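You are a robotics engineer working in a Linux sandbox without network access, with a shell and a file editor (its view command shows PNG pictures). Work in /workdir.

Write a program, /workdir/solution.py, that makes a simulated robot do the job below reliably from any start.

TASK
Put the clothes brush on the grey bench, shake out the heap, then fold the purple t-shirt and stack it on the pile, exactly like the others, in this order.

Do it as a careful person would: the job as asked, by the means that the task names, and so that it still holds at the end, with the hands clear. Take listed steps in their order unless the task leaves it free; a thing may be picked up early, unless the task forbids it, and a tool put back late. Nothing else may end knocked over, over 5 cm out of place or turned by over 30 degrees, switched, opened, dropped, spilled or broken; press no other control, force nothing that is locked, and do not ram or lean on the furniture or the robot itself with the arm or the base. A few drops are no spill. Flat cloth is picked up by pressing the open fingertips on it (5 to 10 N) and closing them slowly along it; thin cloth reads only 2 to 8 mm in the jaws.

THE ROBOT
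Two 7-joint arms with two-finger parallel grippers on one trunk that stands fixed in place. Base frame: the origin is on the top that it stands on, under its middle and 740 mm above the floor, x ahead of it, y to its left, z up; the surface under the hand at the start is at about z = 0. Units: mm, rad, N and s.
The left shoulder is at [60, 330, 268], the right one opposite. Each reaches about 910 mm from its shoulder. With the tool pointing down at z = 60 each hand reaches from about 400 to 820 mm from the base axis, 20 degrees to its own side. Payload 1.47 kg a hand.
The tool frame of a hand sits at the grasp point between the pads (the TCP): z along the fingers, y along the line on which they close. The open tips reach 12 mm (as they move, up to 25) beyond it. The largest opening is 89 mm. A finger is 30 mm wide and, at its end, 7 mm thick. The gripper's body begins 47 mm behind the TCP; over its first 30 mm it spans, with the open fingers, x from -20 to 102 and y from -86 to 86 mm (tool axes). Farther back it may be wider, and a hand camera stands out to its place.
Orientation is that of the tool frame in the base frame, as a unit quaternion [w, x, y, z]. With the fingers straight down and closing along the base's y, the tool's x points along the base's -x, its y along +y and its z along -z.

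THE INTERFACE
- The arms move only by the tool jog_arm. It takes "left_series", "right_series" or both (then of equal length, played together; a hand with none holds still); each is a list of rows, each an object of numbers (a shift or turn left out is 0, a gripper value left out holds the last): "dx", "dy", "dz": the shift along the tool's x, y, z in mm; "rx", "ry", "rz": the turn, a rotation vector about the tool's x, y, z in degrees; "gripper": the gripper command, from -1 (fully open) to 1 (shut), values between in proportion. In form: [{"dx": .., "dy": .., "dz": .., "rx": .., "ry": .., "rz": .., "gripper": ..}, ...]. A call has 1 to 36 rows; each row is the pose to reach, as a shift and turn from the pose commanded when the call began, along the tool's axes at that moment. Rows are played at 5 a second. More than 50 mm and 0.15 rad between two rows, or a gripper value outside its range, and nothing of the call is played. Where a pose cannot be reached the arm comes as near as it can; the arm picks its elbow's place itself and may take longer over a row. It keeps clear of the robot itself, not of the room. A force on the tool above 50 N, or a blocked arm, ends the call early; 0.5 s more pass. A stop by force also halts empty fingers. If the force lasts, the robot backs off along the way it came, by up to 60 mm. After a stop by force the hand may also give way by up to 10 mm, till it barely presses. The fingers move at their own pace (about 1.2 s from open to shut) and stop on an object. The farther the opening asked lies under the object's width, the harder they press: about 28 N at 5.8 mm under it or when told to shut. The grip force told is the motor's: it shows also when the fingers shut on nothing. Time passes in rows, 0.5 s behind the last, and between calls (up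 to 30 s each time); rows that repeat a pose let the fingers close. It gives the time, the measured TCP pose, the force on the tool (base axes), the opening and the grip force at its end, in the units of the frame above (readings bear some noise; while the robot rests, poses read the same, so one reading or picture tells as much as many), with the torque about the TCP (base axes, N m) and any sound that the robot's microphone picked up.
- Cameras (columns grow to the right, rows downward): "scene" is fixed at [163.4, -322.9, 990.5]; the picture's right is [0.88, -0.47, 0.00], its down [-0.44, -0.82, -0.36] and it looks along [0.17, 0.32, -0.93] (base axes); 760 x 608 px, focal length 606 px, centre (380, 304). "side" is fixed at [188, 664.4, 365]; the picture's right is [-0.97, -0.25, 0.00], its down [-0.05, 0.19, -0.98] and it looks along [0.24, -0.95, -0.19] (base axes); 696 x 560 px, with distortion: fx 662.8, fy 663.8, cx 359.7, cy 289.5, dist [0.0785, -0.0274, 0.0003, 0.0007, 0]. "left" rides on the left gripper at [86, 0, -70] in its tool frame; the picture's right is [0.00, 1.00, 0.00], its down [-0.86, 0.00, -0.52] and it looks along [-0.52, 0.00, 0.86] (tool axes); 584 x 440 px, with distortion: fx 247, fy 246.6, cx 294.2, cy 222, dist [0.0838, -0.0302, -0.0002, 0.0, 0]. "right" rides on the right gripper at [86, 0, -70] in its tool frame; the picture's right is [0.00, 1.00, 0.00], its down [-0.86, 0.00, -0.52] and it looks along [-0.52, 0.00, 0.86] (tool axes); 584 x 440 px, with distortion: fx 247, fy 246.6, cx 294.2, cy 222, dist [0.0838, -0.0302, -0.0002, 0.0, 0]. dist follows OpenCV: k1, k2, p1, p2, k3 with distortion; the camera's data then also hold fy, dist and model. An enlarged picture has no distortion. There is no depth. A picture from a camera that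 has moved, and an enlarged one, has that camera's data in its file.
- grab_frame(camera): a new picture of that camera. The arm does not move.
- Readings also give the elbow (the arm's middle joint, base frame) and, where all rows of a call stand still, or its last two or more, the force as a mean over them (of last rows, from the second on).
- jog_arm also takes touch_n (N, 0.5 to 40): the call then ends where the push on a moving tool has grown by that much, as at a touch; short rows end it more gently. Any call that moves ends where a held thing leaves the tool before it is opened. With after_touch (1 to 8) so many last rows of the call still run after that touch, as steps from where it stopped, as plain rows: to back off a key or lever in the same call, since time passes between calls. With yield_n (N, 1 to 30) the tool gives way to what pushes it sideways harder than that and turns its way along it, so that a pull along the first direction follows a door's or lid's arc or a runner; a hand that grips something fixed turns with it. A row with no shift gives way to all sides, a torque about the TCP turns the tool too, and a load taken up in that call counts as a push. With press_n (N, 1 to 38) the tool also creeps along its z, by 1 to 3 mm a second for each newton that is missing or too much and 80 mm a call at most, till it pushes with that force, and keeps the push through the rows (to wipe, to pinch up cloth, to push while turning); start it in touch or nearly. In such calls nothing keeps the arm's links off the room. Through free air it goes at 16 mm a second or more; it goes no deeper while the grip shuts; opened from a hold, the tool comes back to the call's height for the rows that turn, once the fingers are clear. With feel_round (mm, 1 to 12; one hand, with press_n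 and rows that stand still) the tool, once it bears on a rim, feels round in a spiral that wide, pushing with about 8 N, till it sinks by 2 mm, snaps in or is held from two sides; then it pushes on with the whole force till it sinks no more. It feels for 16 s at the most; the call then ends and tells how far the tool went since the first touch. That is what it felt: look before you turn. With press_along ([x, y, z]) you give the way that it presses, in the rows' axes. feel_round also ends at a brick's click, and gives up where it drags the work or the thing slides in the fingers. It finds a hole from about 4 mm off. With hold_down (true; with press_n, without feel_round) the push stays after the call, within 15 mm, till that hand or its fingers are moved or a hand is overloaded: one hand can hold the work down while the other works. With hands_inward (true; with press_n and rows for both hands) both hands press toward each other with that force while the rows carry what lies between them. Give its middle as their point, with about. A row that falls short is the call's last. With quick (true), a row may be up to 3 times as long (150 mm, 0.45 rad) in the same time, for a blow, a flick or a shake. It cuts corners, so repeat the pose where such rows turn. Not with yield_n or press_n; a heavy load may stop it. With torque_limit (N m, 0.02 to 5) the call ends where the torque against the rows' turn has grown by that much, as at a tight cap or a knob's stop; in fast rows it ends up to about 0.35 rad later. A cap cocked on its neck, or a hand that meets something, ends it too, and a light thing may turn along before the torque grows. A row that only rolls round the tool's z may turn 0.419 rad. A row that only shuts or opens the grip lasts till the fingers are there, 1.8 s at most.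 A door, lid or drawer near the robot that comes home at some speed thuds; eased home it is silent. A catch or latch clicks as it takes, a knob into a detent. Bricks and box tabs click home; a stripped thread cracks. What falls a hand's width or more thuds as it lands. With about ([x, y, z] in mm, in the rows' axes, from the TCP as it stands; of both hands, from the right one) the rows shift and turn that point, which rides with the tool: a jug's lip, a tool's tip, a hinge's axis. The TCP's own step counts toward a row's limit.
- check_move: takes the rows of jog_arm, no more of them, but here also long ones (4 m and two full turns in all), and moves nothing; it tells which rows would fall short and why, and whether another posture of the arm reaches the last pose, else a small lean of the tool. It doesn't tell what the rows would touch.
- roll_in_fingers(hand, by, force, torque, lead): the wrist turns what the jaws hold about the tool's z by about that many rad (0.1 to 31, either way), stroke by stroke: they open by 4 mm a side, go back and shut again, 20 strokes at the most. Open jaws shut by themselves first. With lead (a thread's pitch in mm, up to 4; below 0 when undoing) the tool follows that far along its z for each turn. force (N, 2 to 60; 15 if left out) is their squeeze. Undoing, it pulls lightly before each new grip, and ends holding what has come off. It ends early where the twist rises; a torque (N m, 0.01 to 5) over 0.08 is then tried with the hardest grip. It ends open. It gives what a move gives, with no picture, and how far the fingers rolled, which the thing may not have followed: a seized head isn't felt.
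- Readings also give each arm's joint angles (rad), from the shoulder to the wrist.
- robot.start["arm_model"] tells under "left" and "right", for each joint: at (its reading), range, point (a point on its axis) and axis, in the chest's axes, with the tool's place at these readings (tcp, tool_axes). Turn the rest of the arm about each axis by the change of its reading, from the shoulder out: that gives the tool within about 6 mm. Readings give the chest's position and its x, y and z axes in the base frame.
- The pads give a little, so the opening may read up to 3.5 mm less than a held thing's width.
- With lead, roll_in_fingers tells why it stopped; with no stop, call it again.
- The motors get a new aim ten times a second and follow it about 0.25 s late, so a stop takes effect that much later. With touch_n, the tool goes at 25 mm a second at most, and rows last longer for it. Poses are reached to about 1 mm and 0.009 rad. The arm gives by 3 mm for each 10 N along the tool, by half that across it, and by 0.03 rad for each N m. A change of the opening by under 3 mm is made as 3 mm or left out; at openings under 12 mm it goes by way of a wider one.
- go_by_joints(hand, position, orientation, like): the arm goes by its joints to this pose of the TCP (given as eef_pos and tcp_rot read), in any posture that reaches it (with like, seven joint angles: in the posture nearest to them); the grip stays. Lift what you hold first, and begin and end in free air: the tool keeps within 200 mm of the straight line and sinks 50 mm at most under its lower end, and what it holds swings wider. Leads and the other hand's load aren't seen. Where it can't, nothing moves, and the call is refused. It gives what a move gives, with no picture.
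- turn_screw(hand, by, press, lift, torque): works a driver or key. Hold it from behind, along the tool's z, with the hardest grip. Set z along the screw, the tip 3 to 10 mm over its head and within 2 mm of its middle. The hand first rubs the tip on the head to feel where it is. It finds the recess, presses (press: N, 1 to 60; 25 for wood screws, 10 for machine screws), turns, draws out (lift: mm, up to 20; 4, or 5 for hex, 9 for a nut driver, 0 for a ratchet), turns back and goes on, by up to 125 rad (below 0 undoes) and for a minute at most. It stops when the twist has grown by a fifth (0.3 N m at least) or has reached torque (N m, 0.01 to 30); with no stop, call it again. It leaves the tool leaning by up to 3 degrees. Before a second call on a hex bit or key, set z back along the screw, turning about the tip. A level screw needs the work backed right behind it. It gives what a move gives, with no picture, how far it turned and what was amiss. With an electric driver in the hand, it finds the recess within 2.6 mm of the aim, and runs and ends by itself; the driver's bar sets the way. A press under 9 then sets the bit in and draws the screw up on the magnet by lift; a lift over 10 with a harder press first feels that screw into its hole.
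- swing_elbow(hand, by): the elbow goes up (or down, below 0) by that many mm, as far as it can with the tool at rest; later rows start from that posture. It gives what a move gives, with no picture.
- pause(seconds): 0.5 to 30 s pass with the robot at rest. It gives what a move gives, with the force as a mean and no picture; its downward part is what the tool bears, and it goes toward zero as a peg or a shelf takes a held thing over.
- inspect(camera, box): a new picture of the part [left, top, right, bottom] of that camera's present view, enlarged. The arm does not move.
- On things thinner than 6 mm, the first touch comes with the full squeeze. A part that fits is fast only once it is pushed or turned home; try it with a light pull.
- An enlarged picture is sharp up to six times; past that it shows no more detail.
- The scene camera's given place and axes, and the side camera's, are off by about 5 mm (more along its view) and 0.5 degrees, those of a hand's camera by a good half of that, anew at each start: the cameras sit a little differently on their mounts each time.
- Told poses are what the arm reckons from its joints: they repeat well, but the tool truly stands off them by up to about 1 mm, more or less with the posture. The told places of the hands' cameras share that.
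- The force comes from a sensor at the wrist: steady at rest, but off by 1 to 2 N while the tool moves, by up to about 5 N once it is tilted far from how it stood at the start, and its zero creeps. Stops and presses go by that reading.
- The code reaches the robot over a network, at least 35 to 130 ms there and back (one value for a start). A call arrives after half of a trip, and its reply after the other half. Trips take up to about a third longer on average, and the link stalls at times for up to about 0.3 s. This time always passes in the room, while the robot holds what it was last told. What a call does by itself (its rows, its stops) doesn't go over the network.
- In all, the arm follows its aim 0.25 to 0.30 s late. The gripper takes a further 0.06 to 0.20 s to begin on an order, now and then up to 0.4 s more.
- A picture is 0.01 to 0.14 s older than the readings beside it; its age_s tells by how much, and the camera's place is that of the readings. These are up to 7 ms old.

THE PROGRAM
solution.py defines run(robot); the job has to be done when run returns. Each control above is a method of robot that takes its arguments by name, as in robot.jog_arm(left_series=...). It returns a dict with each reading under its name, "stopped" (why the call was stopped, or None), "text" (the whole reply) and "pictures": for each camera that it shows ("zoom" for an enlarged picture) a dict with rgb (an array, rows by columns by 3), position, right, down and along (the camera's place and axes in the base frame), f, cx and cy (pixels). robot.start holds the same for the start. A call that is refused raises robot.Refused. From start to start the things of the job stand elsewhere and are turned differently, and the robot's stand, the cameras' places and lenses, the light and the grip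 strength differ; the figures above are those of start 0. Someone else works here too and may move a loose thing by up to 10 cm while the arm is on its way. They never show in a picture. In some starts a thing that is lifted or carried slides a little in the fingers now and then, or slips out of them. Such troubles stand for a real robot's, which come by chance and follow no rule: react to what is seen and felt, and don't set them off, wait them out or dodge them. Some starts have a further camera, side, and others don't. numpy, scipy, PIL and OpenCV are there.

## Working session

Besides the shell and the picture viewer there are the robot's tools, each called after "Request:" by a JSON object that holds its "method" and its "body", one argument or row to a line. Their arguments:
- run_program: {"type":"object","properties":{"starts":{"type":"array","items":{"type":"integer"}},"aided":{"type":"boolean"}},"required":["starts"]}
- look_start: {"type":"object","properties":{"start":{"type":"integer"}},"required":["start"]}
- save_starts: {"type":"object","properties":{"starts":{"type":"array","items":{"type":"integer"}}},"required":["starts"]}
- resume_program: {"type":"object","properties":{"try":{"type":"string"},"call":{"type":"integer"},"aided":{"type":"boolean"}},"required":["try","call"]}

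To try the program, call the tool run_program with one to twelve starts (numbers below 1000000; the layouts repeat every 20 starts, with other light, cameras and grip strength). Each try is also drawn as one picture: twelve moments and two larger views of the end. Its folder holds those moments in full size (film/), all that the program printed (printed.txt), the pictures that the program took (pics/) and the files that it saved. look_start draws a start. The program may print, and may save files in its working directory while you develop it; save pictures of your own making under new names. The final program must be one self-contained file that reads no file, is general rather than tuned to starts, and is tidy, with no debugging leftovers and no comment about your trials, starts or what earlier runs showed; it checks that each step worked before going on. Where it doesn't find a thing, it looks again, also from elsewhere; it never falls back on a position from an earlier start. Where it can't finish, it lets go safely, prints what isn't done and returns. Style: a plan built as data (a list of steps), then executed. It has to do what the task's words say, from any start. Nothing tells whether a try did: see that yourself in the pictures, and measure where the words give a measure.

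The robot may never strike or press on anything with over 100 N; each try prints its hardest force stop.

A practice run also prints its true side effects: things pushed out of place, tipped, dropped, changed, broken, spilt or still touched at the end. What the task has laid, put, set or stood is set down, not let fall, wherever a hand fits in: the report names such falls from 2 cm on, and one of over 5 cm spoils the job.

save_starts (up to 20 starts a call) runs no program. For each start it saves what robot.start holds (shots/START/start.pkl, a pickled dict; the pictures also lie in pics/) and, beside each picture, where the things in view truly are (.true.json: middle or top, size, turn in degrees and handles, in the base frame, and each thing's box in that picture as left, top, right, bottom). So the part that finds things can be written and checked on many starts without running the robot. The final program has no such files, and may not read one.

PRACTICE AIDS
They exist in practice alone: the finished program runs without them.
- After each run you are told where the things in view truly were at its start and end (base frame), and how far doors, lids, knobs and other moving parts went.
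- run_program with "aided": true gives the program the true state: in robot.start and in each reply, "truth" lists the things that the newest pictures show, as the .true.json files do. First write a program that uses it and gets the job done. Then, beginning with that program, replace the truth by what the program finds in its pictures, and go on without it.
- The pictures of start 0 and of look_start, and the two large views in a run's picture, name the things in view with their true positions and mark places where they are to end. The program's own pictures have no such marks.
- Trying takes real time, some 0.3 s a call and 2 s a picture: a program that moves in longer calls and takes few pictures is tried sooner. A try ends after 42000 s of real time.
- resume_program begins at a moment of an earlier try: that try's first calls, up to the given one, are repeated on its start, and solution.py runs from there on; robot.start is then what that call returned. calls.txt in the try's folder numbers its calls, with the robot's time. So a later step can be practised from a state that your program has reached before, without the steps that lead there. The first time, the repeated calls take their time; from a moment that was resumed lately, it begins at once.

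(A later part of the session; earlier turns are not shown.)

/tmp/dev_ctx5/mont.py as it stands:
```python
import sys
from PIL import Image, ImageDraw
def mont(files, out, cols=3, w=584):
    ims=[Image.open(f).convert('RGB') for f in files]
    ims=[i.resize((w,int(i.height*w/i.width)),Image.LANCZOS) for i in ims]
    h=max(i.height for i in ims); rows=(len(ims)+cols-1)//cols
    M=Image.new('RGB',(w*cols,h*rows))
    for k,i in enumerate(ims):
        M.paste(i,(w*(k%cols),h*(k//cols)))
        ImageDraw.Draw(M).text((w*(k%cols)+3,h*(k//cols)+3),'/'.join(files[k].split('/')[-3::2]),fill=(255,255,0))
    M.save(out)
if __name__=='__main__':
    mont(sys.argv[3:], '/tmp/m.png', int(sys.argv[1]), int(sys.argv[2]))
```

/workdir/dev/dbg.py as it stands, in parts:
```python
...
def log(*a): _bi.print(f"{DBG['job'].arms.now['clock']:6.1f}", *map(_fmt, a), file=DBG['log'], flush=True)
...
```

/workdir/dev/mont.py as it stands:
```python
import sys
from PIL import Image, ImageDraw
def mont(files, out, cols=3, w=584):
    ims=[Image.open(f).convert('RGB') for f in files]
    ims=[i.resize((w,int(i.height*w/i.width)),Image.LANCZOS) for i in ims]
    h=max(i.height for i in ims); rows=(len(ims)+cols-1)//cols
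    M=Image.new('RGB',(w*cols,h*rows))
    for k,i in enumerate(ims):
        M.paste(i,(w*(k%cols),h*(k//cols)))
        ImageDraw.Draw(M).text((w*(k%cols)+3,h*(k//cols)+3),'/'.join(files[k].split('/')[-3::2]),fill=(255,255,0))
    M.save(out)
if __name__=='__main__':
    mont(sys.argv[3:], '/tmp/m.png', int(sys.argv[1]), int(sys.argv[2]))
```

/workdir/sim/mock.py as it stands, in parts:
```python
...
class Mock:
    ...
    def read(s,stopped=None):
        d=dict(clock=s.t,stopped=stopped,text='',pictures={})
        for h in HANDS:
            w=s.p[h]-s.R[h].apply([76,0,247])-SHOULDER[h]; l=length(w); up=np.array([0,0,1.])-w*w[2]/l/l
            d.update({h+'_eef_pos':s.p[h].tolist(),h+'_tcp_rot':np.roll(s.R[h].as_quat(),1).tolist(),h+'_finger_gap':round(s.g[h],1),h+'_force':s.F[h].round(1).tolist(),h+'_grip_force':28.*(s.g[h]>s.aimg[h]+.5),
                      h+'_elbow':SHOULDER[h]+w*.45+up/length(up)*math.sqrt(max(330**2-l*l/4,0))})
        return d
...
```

View /tmp/m.png

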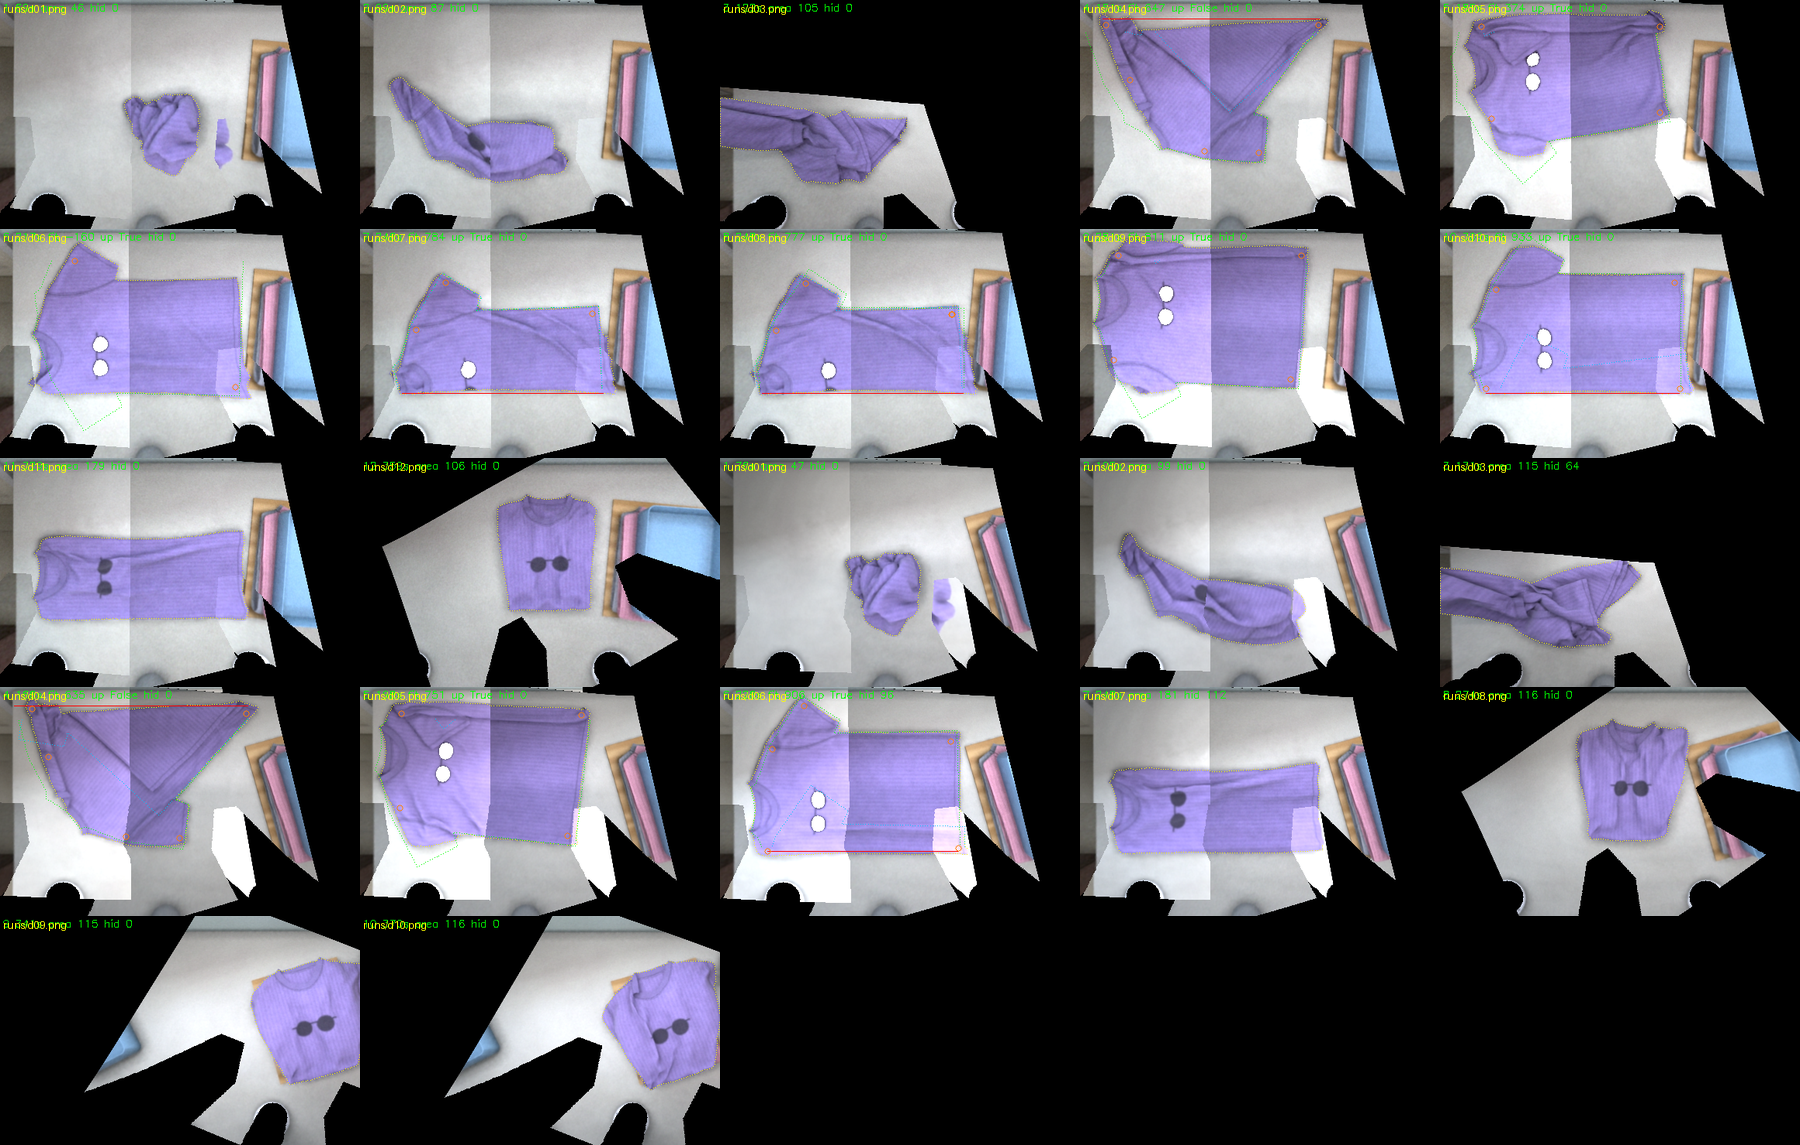

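```bash
cd /workdir; for s in 1 2 6 19; do echo $s $(grep SHOT runs/010_start$s/log.txt | tail -7 | awk '{printf "%s:%s ", $3,$4}'); done; for s in 1 2 6 19 18 7 8 13; do echo "--- $s"; awk '/== fold the hem/{f=1} /== put the tray|== shake/{f=0} /== stack/{f=1} f' runs/010_start$s/log.txt | grep -A1 "> pinch\|press_n\|!!!!" | grep -v "^--\|lay_packet" | head -9 | cut -c1-215; done
```

```text
1 14:pull_taut 15:see_shirt 16:pull_taut 17:see_shirt 18:see_shirt 19:hang 20:see_packet
2 11:see_shirt 12:hang 13:see_packet 14:hang 15:see_packet 16:hang 17:see_packet
6 23:see_shirt 24:pull_taut 25:see_shirt 26:see_shirt 27:hang 28:see_packet 29:hang
19 15:pull_taut 16:see_shirt 17:see_shirt 18:hang 19:see_packet 20:hang 21:see_packet
--- 1
 328.6 > pinch ({left: ([287.1, 2.2], 0.9), right: ([435.4, 4.6], 0.9)}) {top: 12}
 331.3   jog 7 {quick: True}  | l [286, 4, 15, 1, 0] gap 59.7 g0.1 F[0.0, 0.2, 0.4] | r [435, 4, 16, 1, 0] gap 60.4 g0.0 F[0.4, 0.5, 0.1]
 340.9   jog 7 {press_n: 6}  | l [289, 3, 14, 1, 0] gap 6.3 g11.9 F[1.1, 1.7, 7.1] | r [437, 6, 8, 1, 0] gap 6.3 g12.9 F[0.6, 0.4, 5.9]
 386.8 > pinch ({left: ([276.4, -21.1], -88.1), right: ([283.5, -232.8], -88.1)}) {top: 24.0}
 390.2   jog 8 {quick: True}  | l [278, -22, 30, -88, 0] gap 60.4 g0.0 F[-0.1, 0.2, 0.2] | r [282, -233, 28, -88, 0] gap 60.1 g0.0 F[-0.4, 0.5, 0.2]
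 398.4   jog 7 {press_n: 6}  | l [278, -23, 13, -88, 0] gap 5.3 g27.6 F[-0.3, 0.8, 6.5] | r [283, -233, 12, -88, 0] gap 6.3 g22.8 F[-0.1, 0.7, 6.2]
 401.5 !!!!! stack the shirt on the pile Trouble('a hand did not get to its place')
 403.5   jog 7 {} stopped in row 7 (right hand): the held thing left the tool; the commanded pose is now the measured one | l [332, -75, 149, -89, 0] gap 5.0 g27.7 F[-0.1, 0.4, 0.3]
--- 2
 248.3 > pinch ({left: ([269.7, 60.6], 0.8), right: ([424.9, 62.7], 0.8)}) {top: 12}
 250.7   jog 7 {quick: True}  | l [268, 58, 17, 1, 0] gap 59.6 g0.0 F[-0.7, 0.8, 0.4] | r [425, 61, 16, 1, 0] gap 59.6 g0.1 F[0.0, 0.5, 0.2]
 256.3   jog 7 {press_n: 6}  | l [273, 58, 13, 1, 1] gap 4.3 g28.1 F[-0.7, 1.0, 6.3] | r [426, 62, 8, 1, 0] gap 3.6 g27.5 F[-0.5, -1.0, 6.3]
 304.4 > pinch ({left: ([279.9, 8.1], -92.5), right: ([272.8, -151.2], -92.5)}) {top: 24.0}
 307.9   jog 9 {quick: True}  | l [278, 7, 29, -93, 0] gap 60.1 g0.0 F[-0.3, 0.2, 0.5] | r [272, -152, 27, -92, 0] gap 60.1 g0.1 F[-0.1, 0.3, -0.1]
 320.7   jog 7 {press_n: 6}  | l [277, -4, 15, -93, 0] gap 4.1 g9.3 F[-0.1, -0.1, 6.1] | r [273, -151, 7, -92, 0] gap 4.1 g28.2 F[0.5, -0.4, 5.9]
 340.7 > pinch ({left: ([236.9, -429.2], -78.3), right: ([268.5, -581.1], -78.3)}) {top: 68.0}
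 344.6   jog 13 {quick: True}  | l [234, -429, 73, -78, 0] gap 60.1 g0.0 F[0.0, 0.2, 1.0] | r [269, -581, 72, -78, 0] gap 60.1 g0.2 F[0.3, 0.6, 0.0]
 351.9   jog 7 {press_n: 6}  | l [237, -438, 60, -78, 0] gap 4.1 g28.1 F[0.9, 0.7, 6.3] | r [270, -582, 52, -78, 0] gap 4.1 g27.6 F[1.0, 1.0, 5.8]
--- 6
 449.2 > pinch ({left: ([331.7, 122.3], -1.6), right: ([554.6, 116.1], -1.6)}) {top: 12}
 451.8   jog 7 {quick: True}  | l [333, 123, 15, -2, 0] gap 60.0 g0.0 F[-1.0, -0.3, -0.1] | r [554, 118, 17, -1, 0] gap 60.4 g0.0 F[0.2, 0.9, 0.5]
 460.8   jog 7 {press_n: 6}  | l [334, 122, 8, -2, 0] gap 7.2 g13.1 F[-1.1, -0.3, 5.6] | r [556, 118, 8, -1, 0] gap 7.6 g17.1 F[0.2, 0.8, 5.9]
 508.8 > pinch ({left: ([242.7, 105.1], -86.8), right: ([256.0, -133.6], -86.8)}) {top: 24.0}
 512.4   jog 9 {quick: True}  | l [241, 104, 30, -87, 0] gap 59.6 g0.0 F[-1.0, -0.2, -0.2] | r [254, -132, 30, -87, 0] gap 60.0 g0.2 F[-0.4, -0.1, -0.1]
 519.0   jog 7 {press_n: 6}  | l [242, 102, 10, -87, 0] gap 4.4 g27.6 F[-0.9, -0.8, 5.3] | r [255, -131, 11, -87, 0] gap 8.0 g22.9 F[-0.5, 0.8, 6.2]
 529.2 !!!!! stack the shirt on the pile Trouble('a hand did not get to its place')
--- 19
 330.6 > pinch ({left: ([253.8, -44.5], 3.0), right: ([454.5, -34.1], 3.0)}) {top: 12}
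 333.5   jog 7 {quick: True}  | l [254, -46, 16, 3, 0] gap 60.1 g0.0 F[0.4, 0.1, 0.0] | r [456, -34, 16, 3, 0] gap 60.1 g0.2 F[-0.4, 0.3, 0.8]
 338.8   jog 7 {press_n: 6}  | l [255, -47, 9, 3, 0] gap 6.9 g23.5 F[0.6, 0.7, 6.1] | r [456, -33, 10, 3, 0] gap 4.8 g27.6 F[-0.8, 0.1, 6.0]
 388.0 > pinch ({left: ([292.1, -47.1], -91.8), right: ([284.7, -278.9], -91.8)}) {top: 24.0}
 390.8   jog 8 {quick: True}  | l [294, -50, 31, -92, 1] gap 60.1 g0.0 F[0.3, 0.1, -0.4] | r [283, -279, 29, -92, 0] gap 60.1 g0.1 F[-0.4, 0.0, 0.0]
 404.1   jog 7 {press_n: 6}  | l [295, -51, 10, -92, 0] gap 6.0 g14.4 F[0.7, 1.1, 6.1] | r [285, -280, 12, -92, 0] gap 6.4 g11.8 F[-0.1, 0.0, 6.1]
 423.8 > pinch ({left: ([212.9, -403.5], -99.8), right: ([172.9, -634.9], -99.8)}) {top: 68.0}
 427.8   jog 13 {quick: True}  | l [218, -312, 172, -86, 2] gap 60.1 g0.1 F[0.6, 0.1, -0.3] | r [184, -625, 176, -95, 1] gap 59.6 g0.1 F[-0.3, 0.2, 0.2]
 427.8 !!!!! stack the shirt on the pile Trouble('a hand did not get to its place')
--- 18
 305.6 > pinch ({left: ([297.6, 38.5], 0.6), right: ([397.6, 39.5], 0.6)}) {top: 12}
 308.1   jog 7 {quick: True}  | l [301, 47, 14, 3, 1] gap 60.0 g0.1 F[6.8, 15.4, -2.2] | r [396, 33, 12, 2, 2] gap 60.0 g0.0 F[-5.6, -16.1, 1.8]
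 317.1   jog 7 {press_n: 6}  | l [305, 48, 13, 4, 1] gap 6.8 g22.3 F[7.3, 23.4, 12.1] | r [397, 30, 9, 3, 1] gap 4.0 g6.5 F[-7.6, -22.7, 6.8]
 319.0 !!!!! fold the hem under Trouble('the arm was stopped: stopped in row 7 (left hand): the force on the tool passed its limit at 54 N (the readings are from after the stop) (hand on the other arm); the commande
 320.1   jog 2 {}  | l [306, 43, 130, 6, -1] gap 6.4 g20.7 F[3.7, -0.4, 2.3]
--- 7
 496.3 > pinch ({left: ([300.0, 43.4], -0.2), right: ([397.5, 43.1], -0.2)}) {top: 12}
 499.1   jog 7 {quick: True}  | l [302, 51, 12, 2, 1] gap 60.5 g0.4 F[7.6, 15.7, -1.4] | r [395, 35, 12, 1, 2] gap 60.5 g0.0 F[-7.9, -15.8, 2.1]
 503.6   jog 7 {press_n: 6}  | l [306, 52, 13, 3, 1] gap 8.4 g16.5 F[8.4, 23.3, 12.4] | r [396, 32, 12, 2, 1] gap 0.9 g21.3 F[-8.5, -22.4, 7.7]
 506.9   jog 7 {quick: True}  | r [399, 32, 15, 2, 0] gap 60.1 g0.0 F[-7.4, -25.5, 12.0]
 510.3   jog 7 {press_n: 9}  | r [399, 32, 15, 2, 0] gap 0.9 g21.1 F[-6.1, -25.5, 10.8]
 510.3 !!!!! fold the hem under Trouble('the fingers caught no cloth')
 511.1   jog 1 {}  | l [306, 51, 13, 4, 0] gap 7.1 g13.9 F[8.7, 23.3, 12.6]
--- 8
 281.3 > pinch ({left: ([277.7, 260.2], 1.6), right: ([390.8, 263.4], 16.6)}) {top: 12}
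 284.4   jog 7 {quick: True}  | l [297, 379, 189, 1, -2] gap 59.5 g0.0 F[-0.1, 0.1, -0.4] | r [374, 215, 160, 12, 5] gap 60.2 g0.1 F[-0.1, 0.1, 0.0]
 284.4 !!!!! fold the hem under Trouble('a hand did not get to its place')
 532.5 ===== fold the hem under real 107 min
 532.5 > pinch ({left: ([272.3, 254.8], 0.5), right: ([372.7, 255.8], 15.5)}) {top: 12}
 536.1   jog 7 {quick: True}  | l [286, 336, 162, 0, -2] gap 60.5 g0.1 F[-0.1, -0.7, 0.0] | r [371, 256, 105, 16, 0] gap 59.5 g0.0 F[-0.1, -0.2, 0.1]
 536.1 !!!!! fold the hem under Trouble('a hand did not get to its place')
--- 13
 463.0 > pinch ({left: ([252.2, 185.3], 2.9), right: ([417.0, 193.7], 2.9)}) {top: 12}
 467.2   jog 7 {quick: True}  | l [254, 185, 81, 3, 0] gap 59.6 g0.0 F[-0.6, -0.7, -0.7] | r [414, 195, 74, 3, 0] gap 59.6 g0.0 F[0.4, 0.9, -0.3]
 467.2 !!!!! fold the hem under Trouble('a hand did not get to its place')
 646.5 ===== fold the hem under real 142 min
 646.5 > pinch ({left: ([400.0, 246.6], -0.0), right: ([247.5, 246.7], -0.0)}) {top: 12}
 650.8   jog 7 {quick: True}  | l [399, 248, 37, 0, 0] gap 60.1 g0.1 F[-0.6, -0.3, -0.6] | r [246, 246, 37, 0, 0] gap 60.1 g0.0 F[0.5, 0.4, 0.0]
 650.8 !!!!! fold the hem under Trouble('a hand did not get to its place')
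```

```bash
cd /workdir; python3 dev/mont.py 2 900 runs/010_start1/s18.jpg runs/010_start1/s19.jpg runs/010_start1/s20.jpg runs/010_start2/s12.jpg runs/010_start2/s13.jpg runs/010_start2/s14.jpg runs/010_start19/s18.jpg runs/010_start19/s21.jpg
```

```text
(no output)
```

View /tmp/m.png

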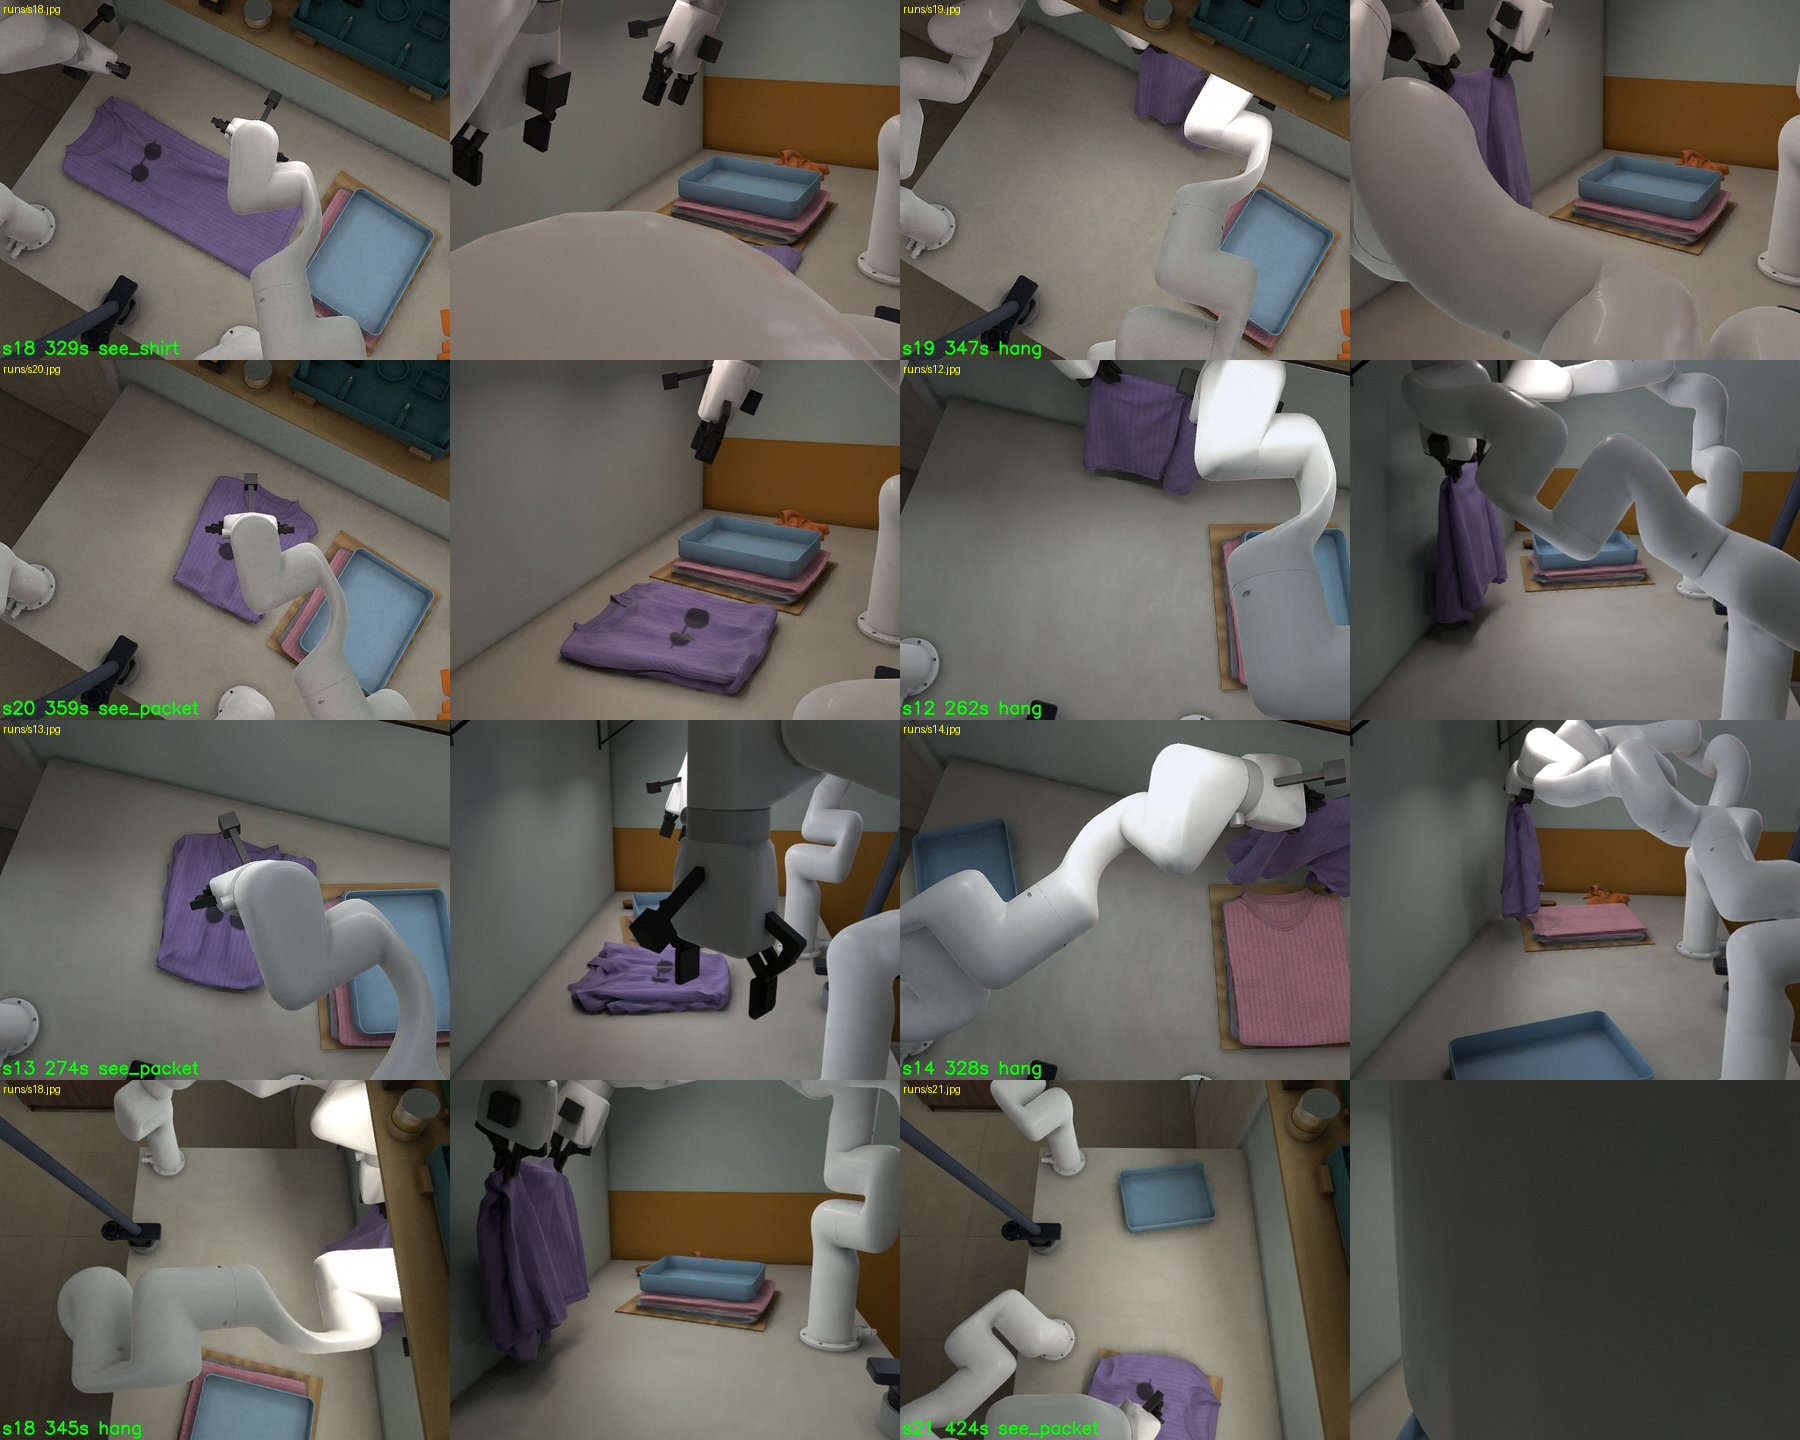

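```bash
cd /workdir
python3 - <<'E'
import re,glob,collections
st=collections.defaultdict(list)
for f in sorted(glob.glob('/workdir/runs/010_*/log.txt')):
    L=open(f).read().split('\n'); step=''
    for i,l in enumerate(L):
        if '=====' in l: step=l.split('===== ')[1].split(' real')[0]
        if 'press_n' in l:
            nxt=[x for x in L[i+1:i+4] if ' jog ' in x]
            prev=[x for x in L[i-3:i] if ' jog ' in x]
            a=re.findall(r'\| (\w) \[\S+ \S+ (\S+), \S+ \S+\] gap (\S+) g(\S+)',l); b={x[0]:x for x in re.findall(r'\| (\w) \[\S+ \S+ (\S+), \S+ \S+\] gap (\S+) g(\S+)',nxt[0])} if nxt else {}
            dt=float(l.split()[0])-float(prev[-1].split()[0])
            for h,z,g,F in a: st[step].append(f"z{z}/{b.get(h,[0,0,'-'])[2]}/{dt:.0f}s")
for k,v in st.items(): print(k,' '.join(v[:44]))
E
cat sim/lab.py sim/x1.py; sed -n 1,200p sim/cloth.py | grep -n "def \|class \|c=" | head -40
```

```text
shake out the heap z13/4.1/5s z7/4.1/5s z6/4.3/9s z6/4.8/5s z6/5.2/9s z5/4.1/5s z7/6.3/9s z5/4.3/6s z6/6.3/4s z7/6.4/9s z5/3.2/5s z5/4.3/5s z6/5.2/10s z4/4.1/5s z7/4.8/5s z5/4.1/5s z8/6.4/5s z7/7.1/5s z12/10.0/4s z6/6.8/5s z5/4.4/6s z6/4.3/6s z11/7.1/4s z6/6.0/4s z7/6.4/9s z5/4.3/9s z6/3.6/9s z5/5.2/9s z4/4.8/5s z8/5.2/5s z5/4.4/8s z5/5.6/5s z6/60.0/3s z2/0.0/4s z2/60.0/3s z2/0.0/4s z7/6.4/9s z6/3.2/4s z5/3.2/8s z11/8.7/5s z6/4.0/4s z5/6.5/9s z6/6.7/5s z5/4.5/9s
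spread the shirt z5/4.1/9s z12/6.4/9s z7/6.0/9s z5/3.6/9s z5/3.2/9s z5/4.1/9s z6/3.6/10s z5/4.1/10s z5/4.1/9s z5/3.6/9s z5/3.6/5s z14/4.3/5s z6/4.3/10s z5/2.6/10s z7/6.4/9s z6/6.4/9s z5/3.6/9s z12/4.8/9s z5/3.6/6s z6/3.6/6s z7/6.4/5s z8/4.3/5s z12/6.4/9s z5/4.3/9s z7/5.2/9s z7/5.2/9s z5/3.6/6s z6/4.8/6s z6/4.0/5s z15/4.4/5s z6/5.2/9s z10/3.6/9s z8/3.6/10s z6/3.2/10s z5/4.1/10s z5/4.1/10s z5/3.6/9s z11/4.1/9s z5/4.0/9s z12/4.0/9s z5/4.0/9s z6/4.0/9s z6/4.0/9s z5/4.4/9s
fold the first side z6/3.6/5s z5/4.1/5s z5/4.3/10s z5/3.6/10s z6/5.2/10s z5/3.6/10s z7/5.3/9s z6/5.0/9s z5/2.6/5s z7/3.6/5s z5/3.6/6s z5/3.6/6s z5/4.1/9s z5/3.6/9s z5/4.3/9s z5/3.6/9s z5/4.8/5s z5/3.6/5s z5/3.6/5s z5/3.6/5s z5/4.0/10s z6/4.0/10s z5/4.0/11s z6/3.6/11s z7/4.3/5s z5/4.1/5s z6/4.3/9s z5/4.3/9s z5/4.1/4s z5/4.1/4s z5/3.6/10s z5/2.4/10s z6/3.6/9s z6/4.4/9s z5/4.0/5s z5/3.6/5s z5/4.0/6s z5/3.6/6s z5/4.0/5s z6/4.8/5s z7/4.4/5s z5/3.6/5s z5/4.4/8s z6/4.4/8s
fold the second side z5/36.3/5s z5/36.0/5s z5/35.6/6s z5/36.0/6s z5/36.0/10s z5/36.4/10s z5/35.6/5s z6/35.2/5s z5/36.0/9s z5/36.4/9s z5/35.6/9s z5/36.0/9s z6/35.6/5s z5/35.6/5s z5/36.0/6s z7/36.0/6s z5/35.5/9s z5/36.5/9s z5/35.8/9s z5/35.5/9s
fold the hem under z14/5.0/10s z8/5.0/10s z13/6.4/9s z9/4.0/9s z9/6.0/5s z10/4.3/5s z13/3.6/6s z8/3.6/6s z8/4.8/9s z8/7.2/9s z13/-/4s z12/60.1/4s z15/-/3s
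stack the shirt on the pile z13/5.0/8s z12/5.9/8s z10/4.8/13s z12/4.8/13s z15/3.2/13s z7/3.6/13s z60/3.6/7s z52/3.6/7s z10/4.4/7s z11/7.2/7s
import os,sys; os.environ['OPENBLAS_NUM_THREADS']='1'
sys.path.insert(0,'/workdir/sim')
import numpy as np,cv2,pickle
from cloth import Cloth,K,f4
def fold(X,ax,pos,sg,zc):
    """fold material beyond pos (direction sg) round an axis at height zc"""
    s=(X[:,ax]-pos)*sg; r=X[:,2]-zc; m=s>0; R=np.abs(r); R0=R[m].mean(); a=np.minimum(s/R0,np.pi)
    X[m,ax]=(pos+sg*(R*np.sin(a)-np.maximum(s-np.pi*R0,0)))[m]; X[m,2]=(zc+r*np.cos(a))[m]
class Lab:
    def __init__(s,c,mu=.5,muc=.55):
        s.c=Cloth(c=c,mu=mu,muc=muc); s.g=[]; s.ims=[]; s.key=f'{c}_{mu}_{muc}'
    def run(s,T,d=None):
        c=s.c; c.W[:]=1; n=int(round(T*50))
        for k in range(n):
            for i,ids in enumerate(s.g):
                c.W[ids]=0; dd=0 if d is None else np.array(d,float); dd=dd[i] if np.ndim(dd)==2 else dd
                c.V[ids,:3]=dd/T*(np.pi/2*np.sin(np.pi*(k+.5)/n))
            c.advance(20)
    def strip(s):
        fn=f'/tmp/strip{s.key}.npy'
        if not os.path.exists(fn):
            X=s.c.X; X[:,2]=40; fold(X,0,130,1,33); fold(X,0,-122,-1,25); X[:,2]-=7; s.run(1.5); np.save(fn,X)
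        s.c.X[:]=np.load(fn); s.c.V[:]=0; s.run(.1); return s
    def packet(s):
        fn=f'/tmp/packet{s.key}.npy'
        if not os.path.exists(fn):
            s.strip(); X=s.c.X; X[:,2]=X[:,2]*.7+60; fold(X,1,335,1,54); X[:,2]-=X[:,2].min()-2; s.run(2); np.save(fn,X)
        s.c.X[:]=np.load(fn); s.c.V[:]=0; s.run(.1); return s
    def pinch(s,pts,ax=1,g=50,depth=99,w=20):
        c=s.c; s.g=[]; D=[]
        for p in pts:
            q=c.X[:,:2]-p; m=(np.abs(q[:,1-ax])<w)&(np.abs(np.abs(q[:,ax])-g/2)<11)
            if callable(depth): m&=depth(c.U)
            ids=np.nonzero(m)[0]; s.g.append(ids); d=np.zeros((len(ids),3)); d[:,ax]=-q[ids,ax]+np.sign(q[ids,ax])*5; D.append(d)
        c.W[:]=1
        for k in range(40):
            for ids,d in zip(s.g,D): c.W[ids]=0; c.V[ids,:3]=d/.8
            c.advance(20)
    def pic(s,t=''):
        c=s.c; X=c.X.copy(); m=(X.max(0)+X.min(0))/2; c.X[:,:2]-=m[:2]; K['normals'](c.n,len(c.T),c.X,c.T,c.N)
        a=c.view((0,2,1),(-250,250,-20,480),3.) if X[:,2].max()>150 else c.view((0,1,2),(-250,250,-250,250),3.); c.X[:]=X; cv2.putText(a,t,(2,10),0,.35,(0,0,0)); s.ims.append(a)
    def widths(s):
        X=s.c.X; y0,y1=X[:,1].min(),X[:,1].max(); e=np.linspace(y0+15,y1-15,5)
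        U=s.c.U[:,1]; w=lambda a,b:round(float(np.ptp(X[(U>a)&(U<b),0])))
        return 'sh',w(0,120),'fold',w(310,400),'hem',w(560,660),'len',round(float(y1-y0))
def sheet(rows):
    n=max(map(len,rows)); cv2.imwrite('/tmp/m.png',np.vstack([np.hstack(r+[r[0]*0]*(n-len(r))) for r in rows]))
from lab import *
from multiprocessing import Pool
def trial(a):
    c,inset=a; L=Lab(c).strip(); X=L.c.X; lo,hi=X[:,0].min(),X[:,0].max(); w0=L.widths()
    L.pinch([(lo+inset,355),(hi-inset,355)]); L.run(1.6,[0,0,385]); L.run(1.5); L.pic(f'c{c} in{inset}')
    L.run(.4,[0,0,-35]); L.run(2,[0,350,-330]); L.g=[]; L.run(.6); L.pic(); print(a,w0,L.widths(),flush=True); return L.ims
if __name__=='__main__':
    for c in (16,23,30): Lab(c).strip()
    R=Pool(2).map(trial,[(c,i) for c in (16,23,30) for i in (25,50,70,90)]); sheet([sum(R[i:i+4],[]) for i in range(0,12,4)])
5:def sort(n:'i', O:'i*', LO:'v*'):
12:def tri_bary(p:'v', a:'v', b:'v', c:'v') -> 'v':
17:def add(m:'i', a:'i', b:'i', c:'i', d:'i', w:'v', X:'v*', V:'v*', CI:'i*', CW:'v*', CN:'v*', look:'f') -> 'i':
23:def detect(n:'i', ne:'i', nt:'i', X:'v*', V:'v*', E:'i*', T:'i*', O1:'i*', O2:'i*', LO:'v*', HI:'v*', SL:'v*', SH:'v*', CI:'i*', CW:'v*', CN:'v*', look:'f') -> 'i':
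63:def touch(p:'v', old:'v', nrm:'v', depth:'f', mu:'f') -> 'v':
67:def step(ns:'i', n:'i', ne:'i', nb:'i', m:'i', X:'v*', V:'v*', P:'v*', W:'f*', N:'v*', E:'i*', EL:'f*', B:'i*', BK:'v*', CI:'i*', CW:'v*', CN:'v*', F:'v*', no:'i', OB:'v*', wall:'f', left:'f', mu:'f', muc:'f'):
108:def normals(n:'i', nt:'i', X:'v*', T:'i*', N:'v*'):
114:def raster(nt:'i', T:'i*', S:'v*', A:'v*', w:'i', h:'i', Z:'f*', OUT:'v*'):
129:def f4(a): o = np.zeros((len(a), 4), 'f4'); o[:, :a.shape[1]] = a; return o
130:class Cloth:
131:    def __init__(s, h=19., c=16., mu=.5, muc=.55):
160:    def advance(s, ms):
167:    def view(s, axes=(0, 1, 2), box=(-500, 500, -500, 500), res=2.):
176:    def go(ids, d, T):
```

```bash
cd /workdir; ls; ls dev sim; wc -l dev/*.py sim/*.py
```

```text
__pycache__
dev
pics
runs
shots
sim
solution.py
start0
tab.py
dev:
dbg.py
e1.py
e2.py
e3.py
e4.py
e5.py
e6.py
geo.py
kin.py
lib0.py
load.py
mk.sh
mont.py
p1.py
p2.py
p3.py
p4.py

sim:
cloth.py
film.py
film3.py
heap0_23.npy
heap10_23.npy
heap11_23.npy
heap12_23.npy
heap13_23.npy
heap14_23.npy
heap15_23.npy
heap16_23.npy
heap17_23.npy
heap18_23.npy
heap19_23.npy
heap1_23.npy
heap2_23.npy
heap3_23.npy
heap4_23.npy
heap5_23.npy
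heap6_23.npy
heap7_23.npy
heap8_23.npy
heap9_23.npy
jit.py
lab.py
mock.py
par.sh
x1.py
x2.py
   100 dev/dbg.py
    18 dev/e1.py
    55 dev/e2.py
    51 dev/e3.py
   131 dev/e4.py
    47 dev/e5.py
    26 dev/e6.py
    25 dev/geo.py
    23 dev/kin.py
    66 dev/lib0.py
    12 dev/load.py
    13 dev/mont.py
   292 dev/p1.py
   178 dev/p2.py
   237 dev/p3.py
   543 dev/p4.py
   184 sim/cloth.py
     3 sim/film.py
     3 sim/film3.py
   135 sim/jit.py
    47 sim/lab.py
   214 sim/mock.py
     9 sim/x1.py
    14 sim/x2.py
  2426 total
```

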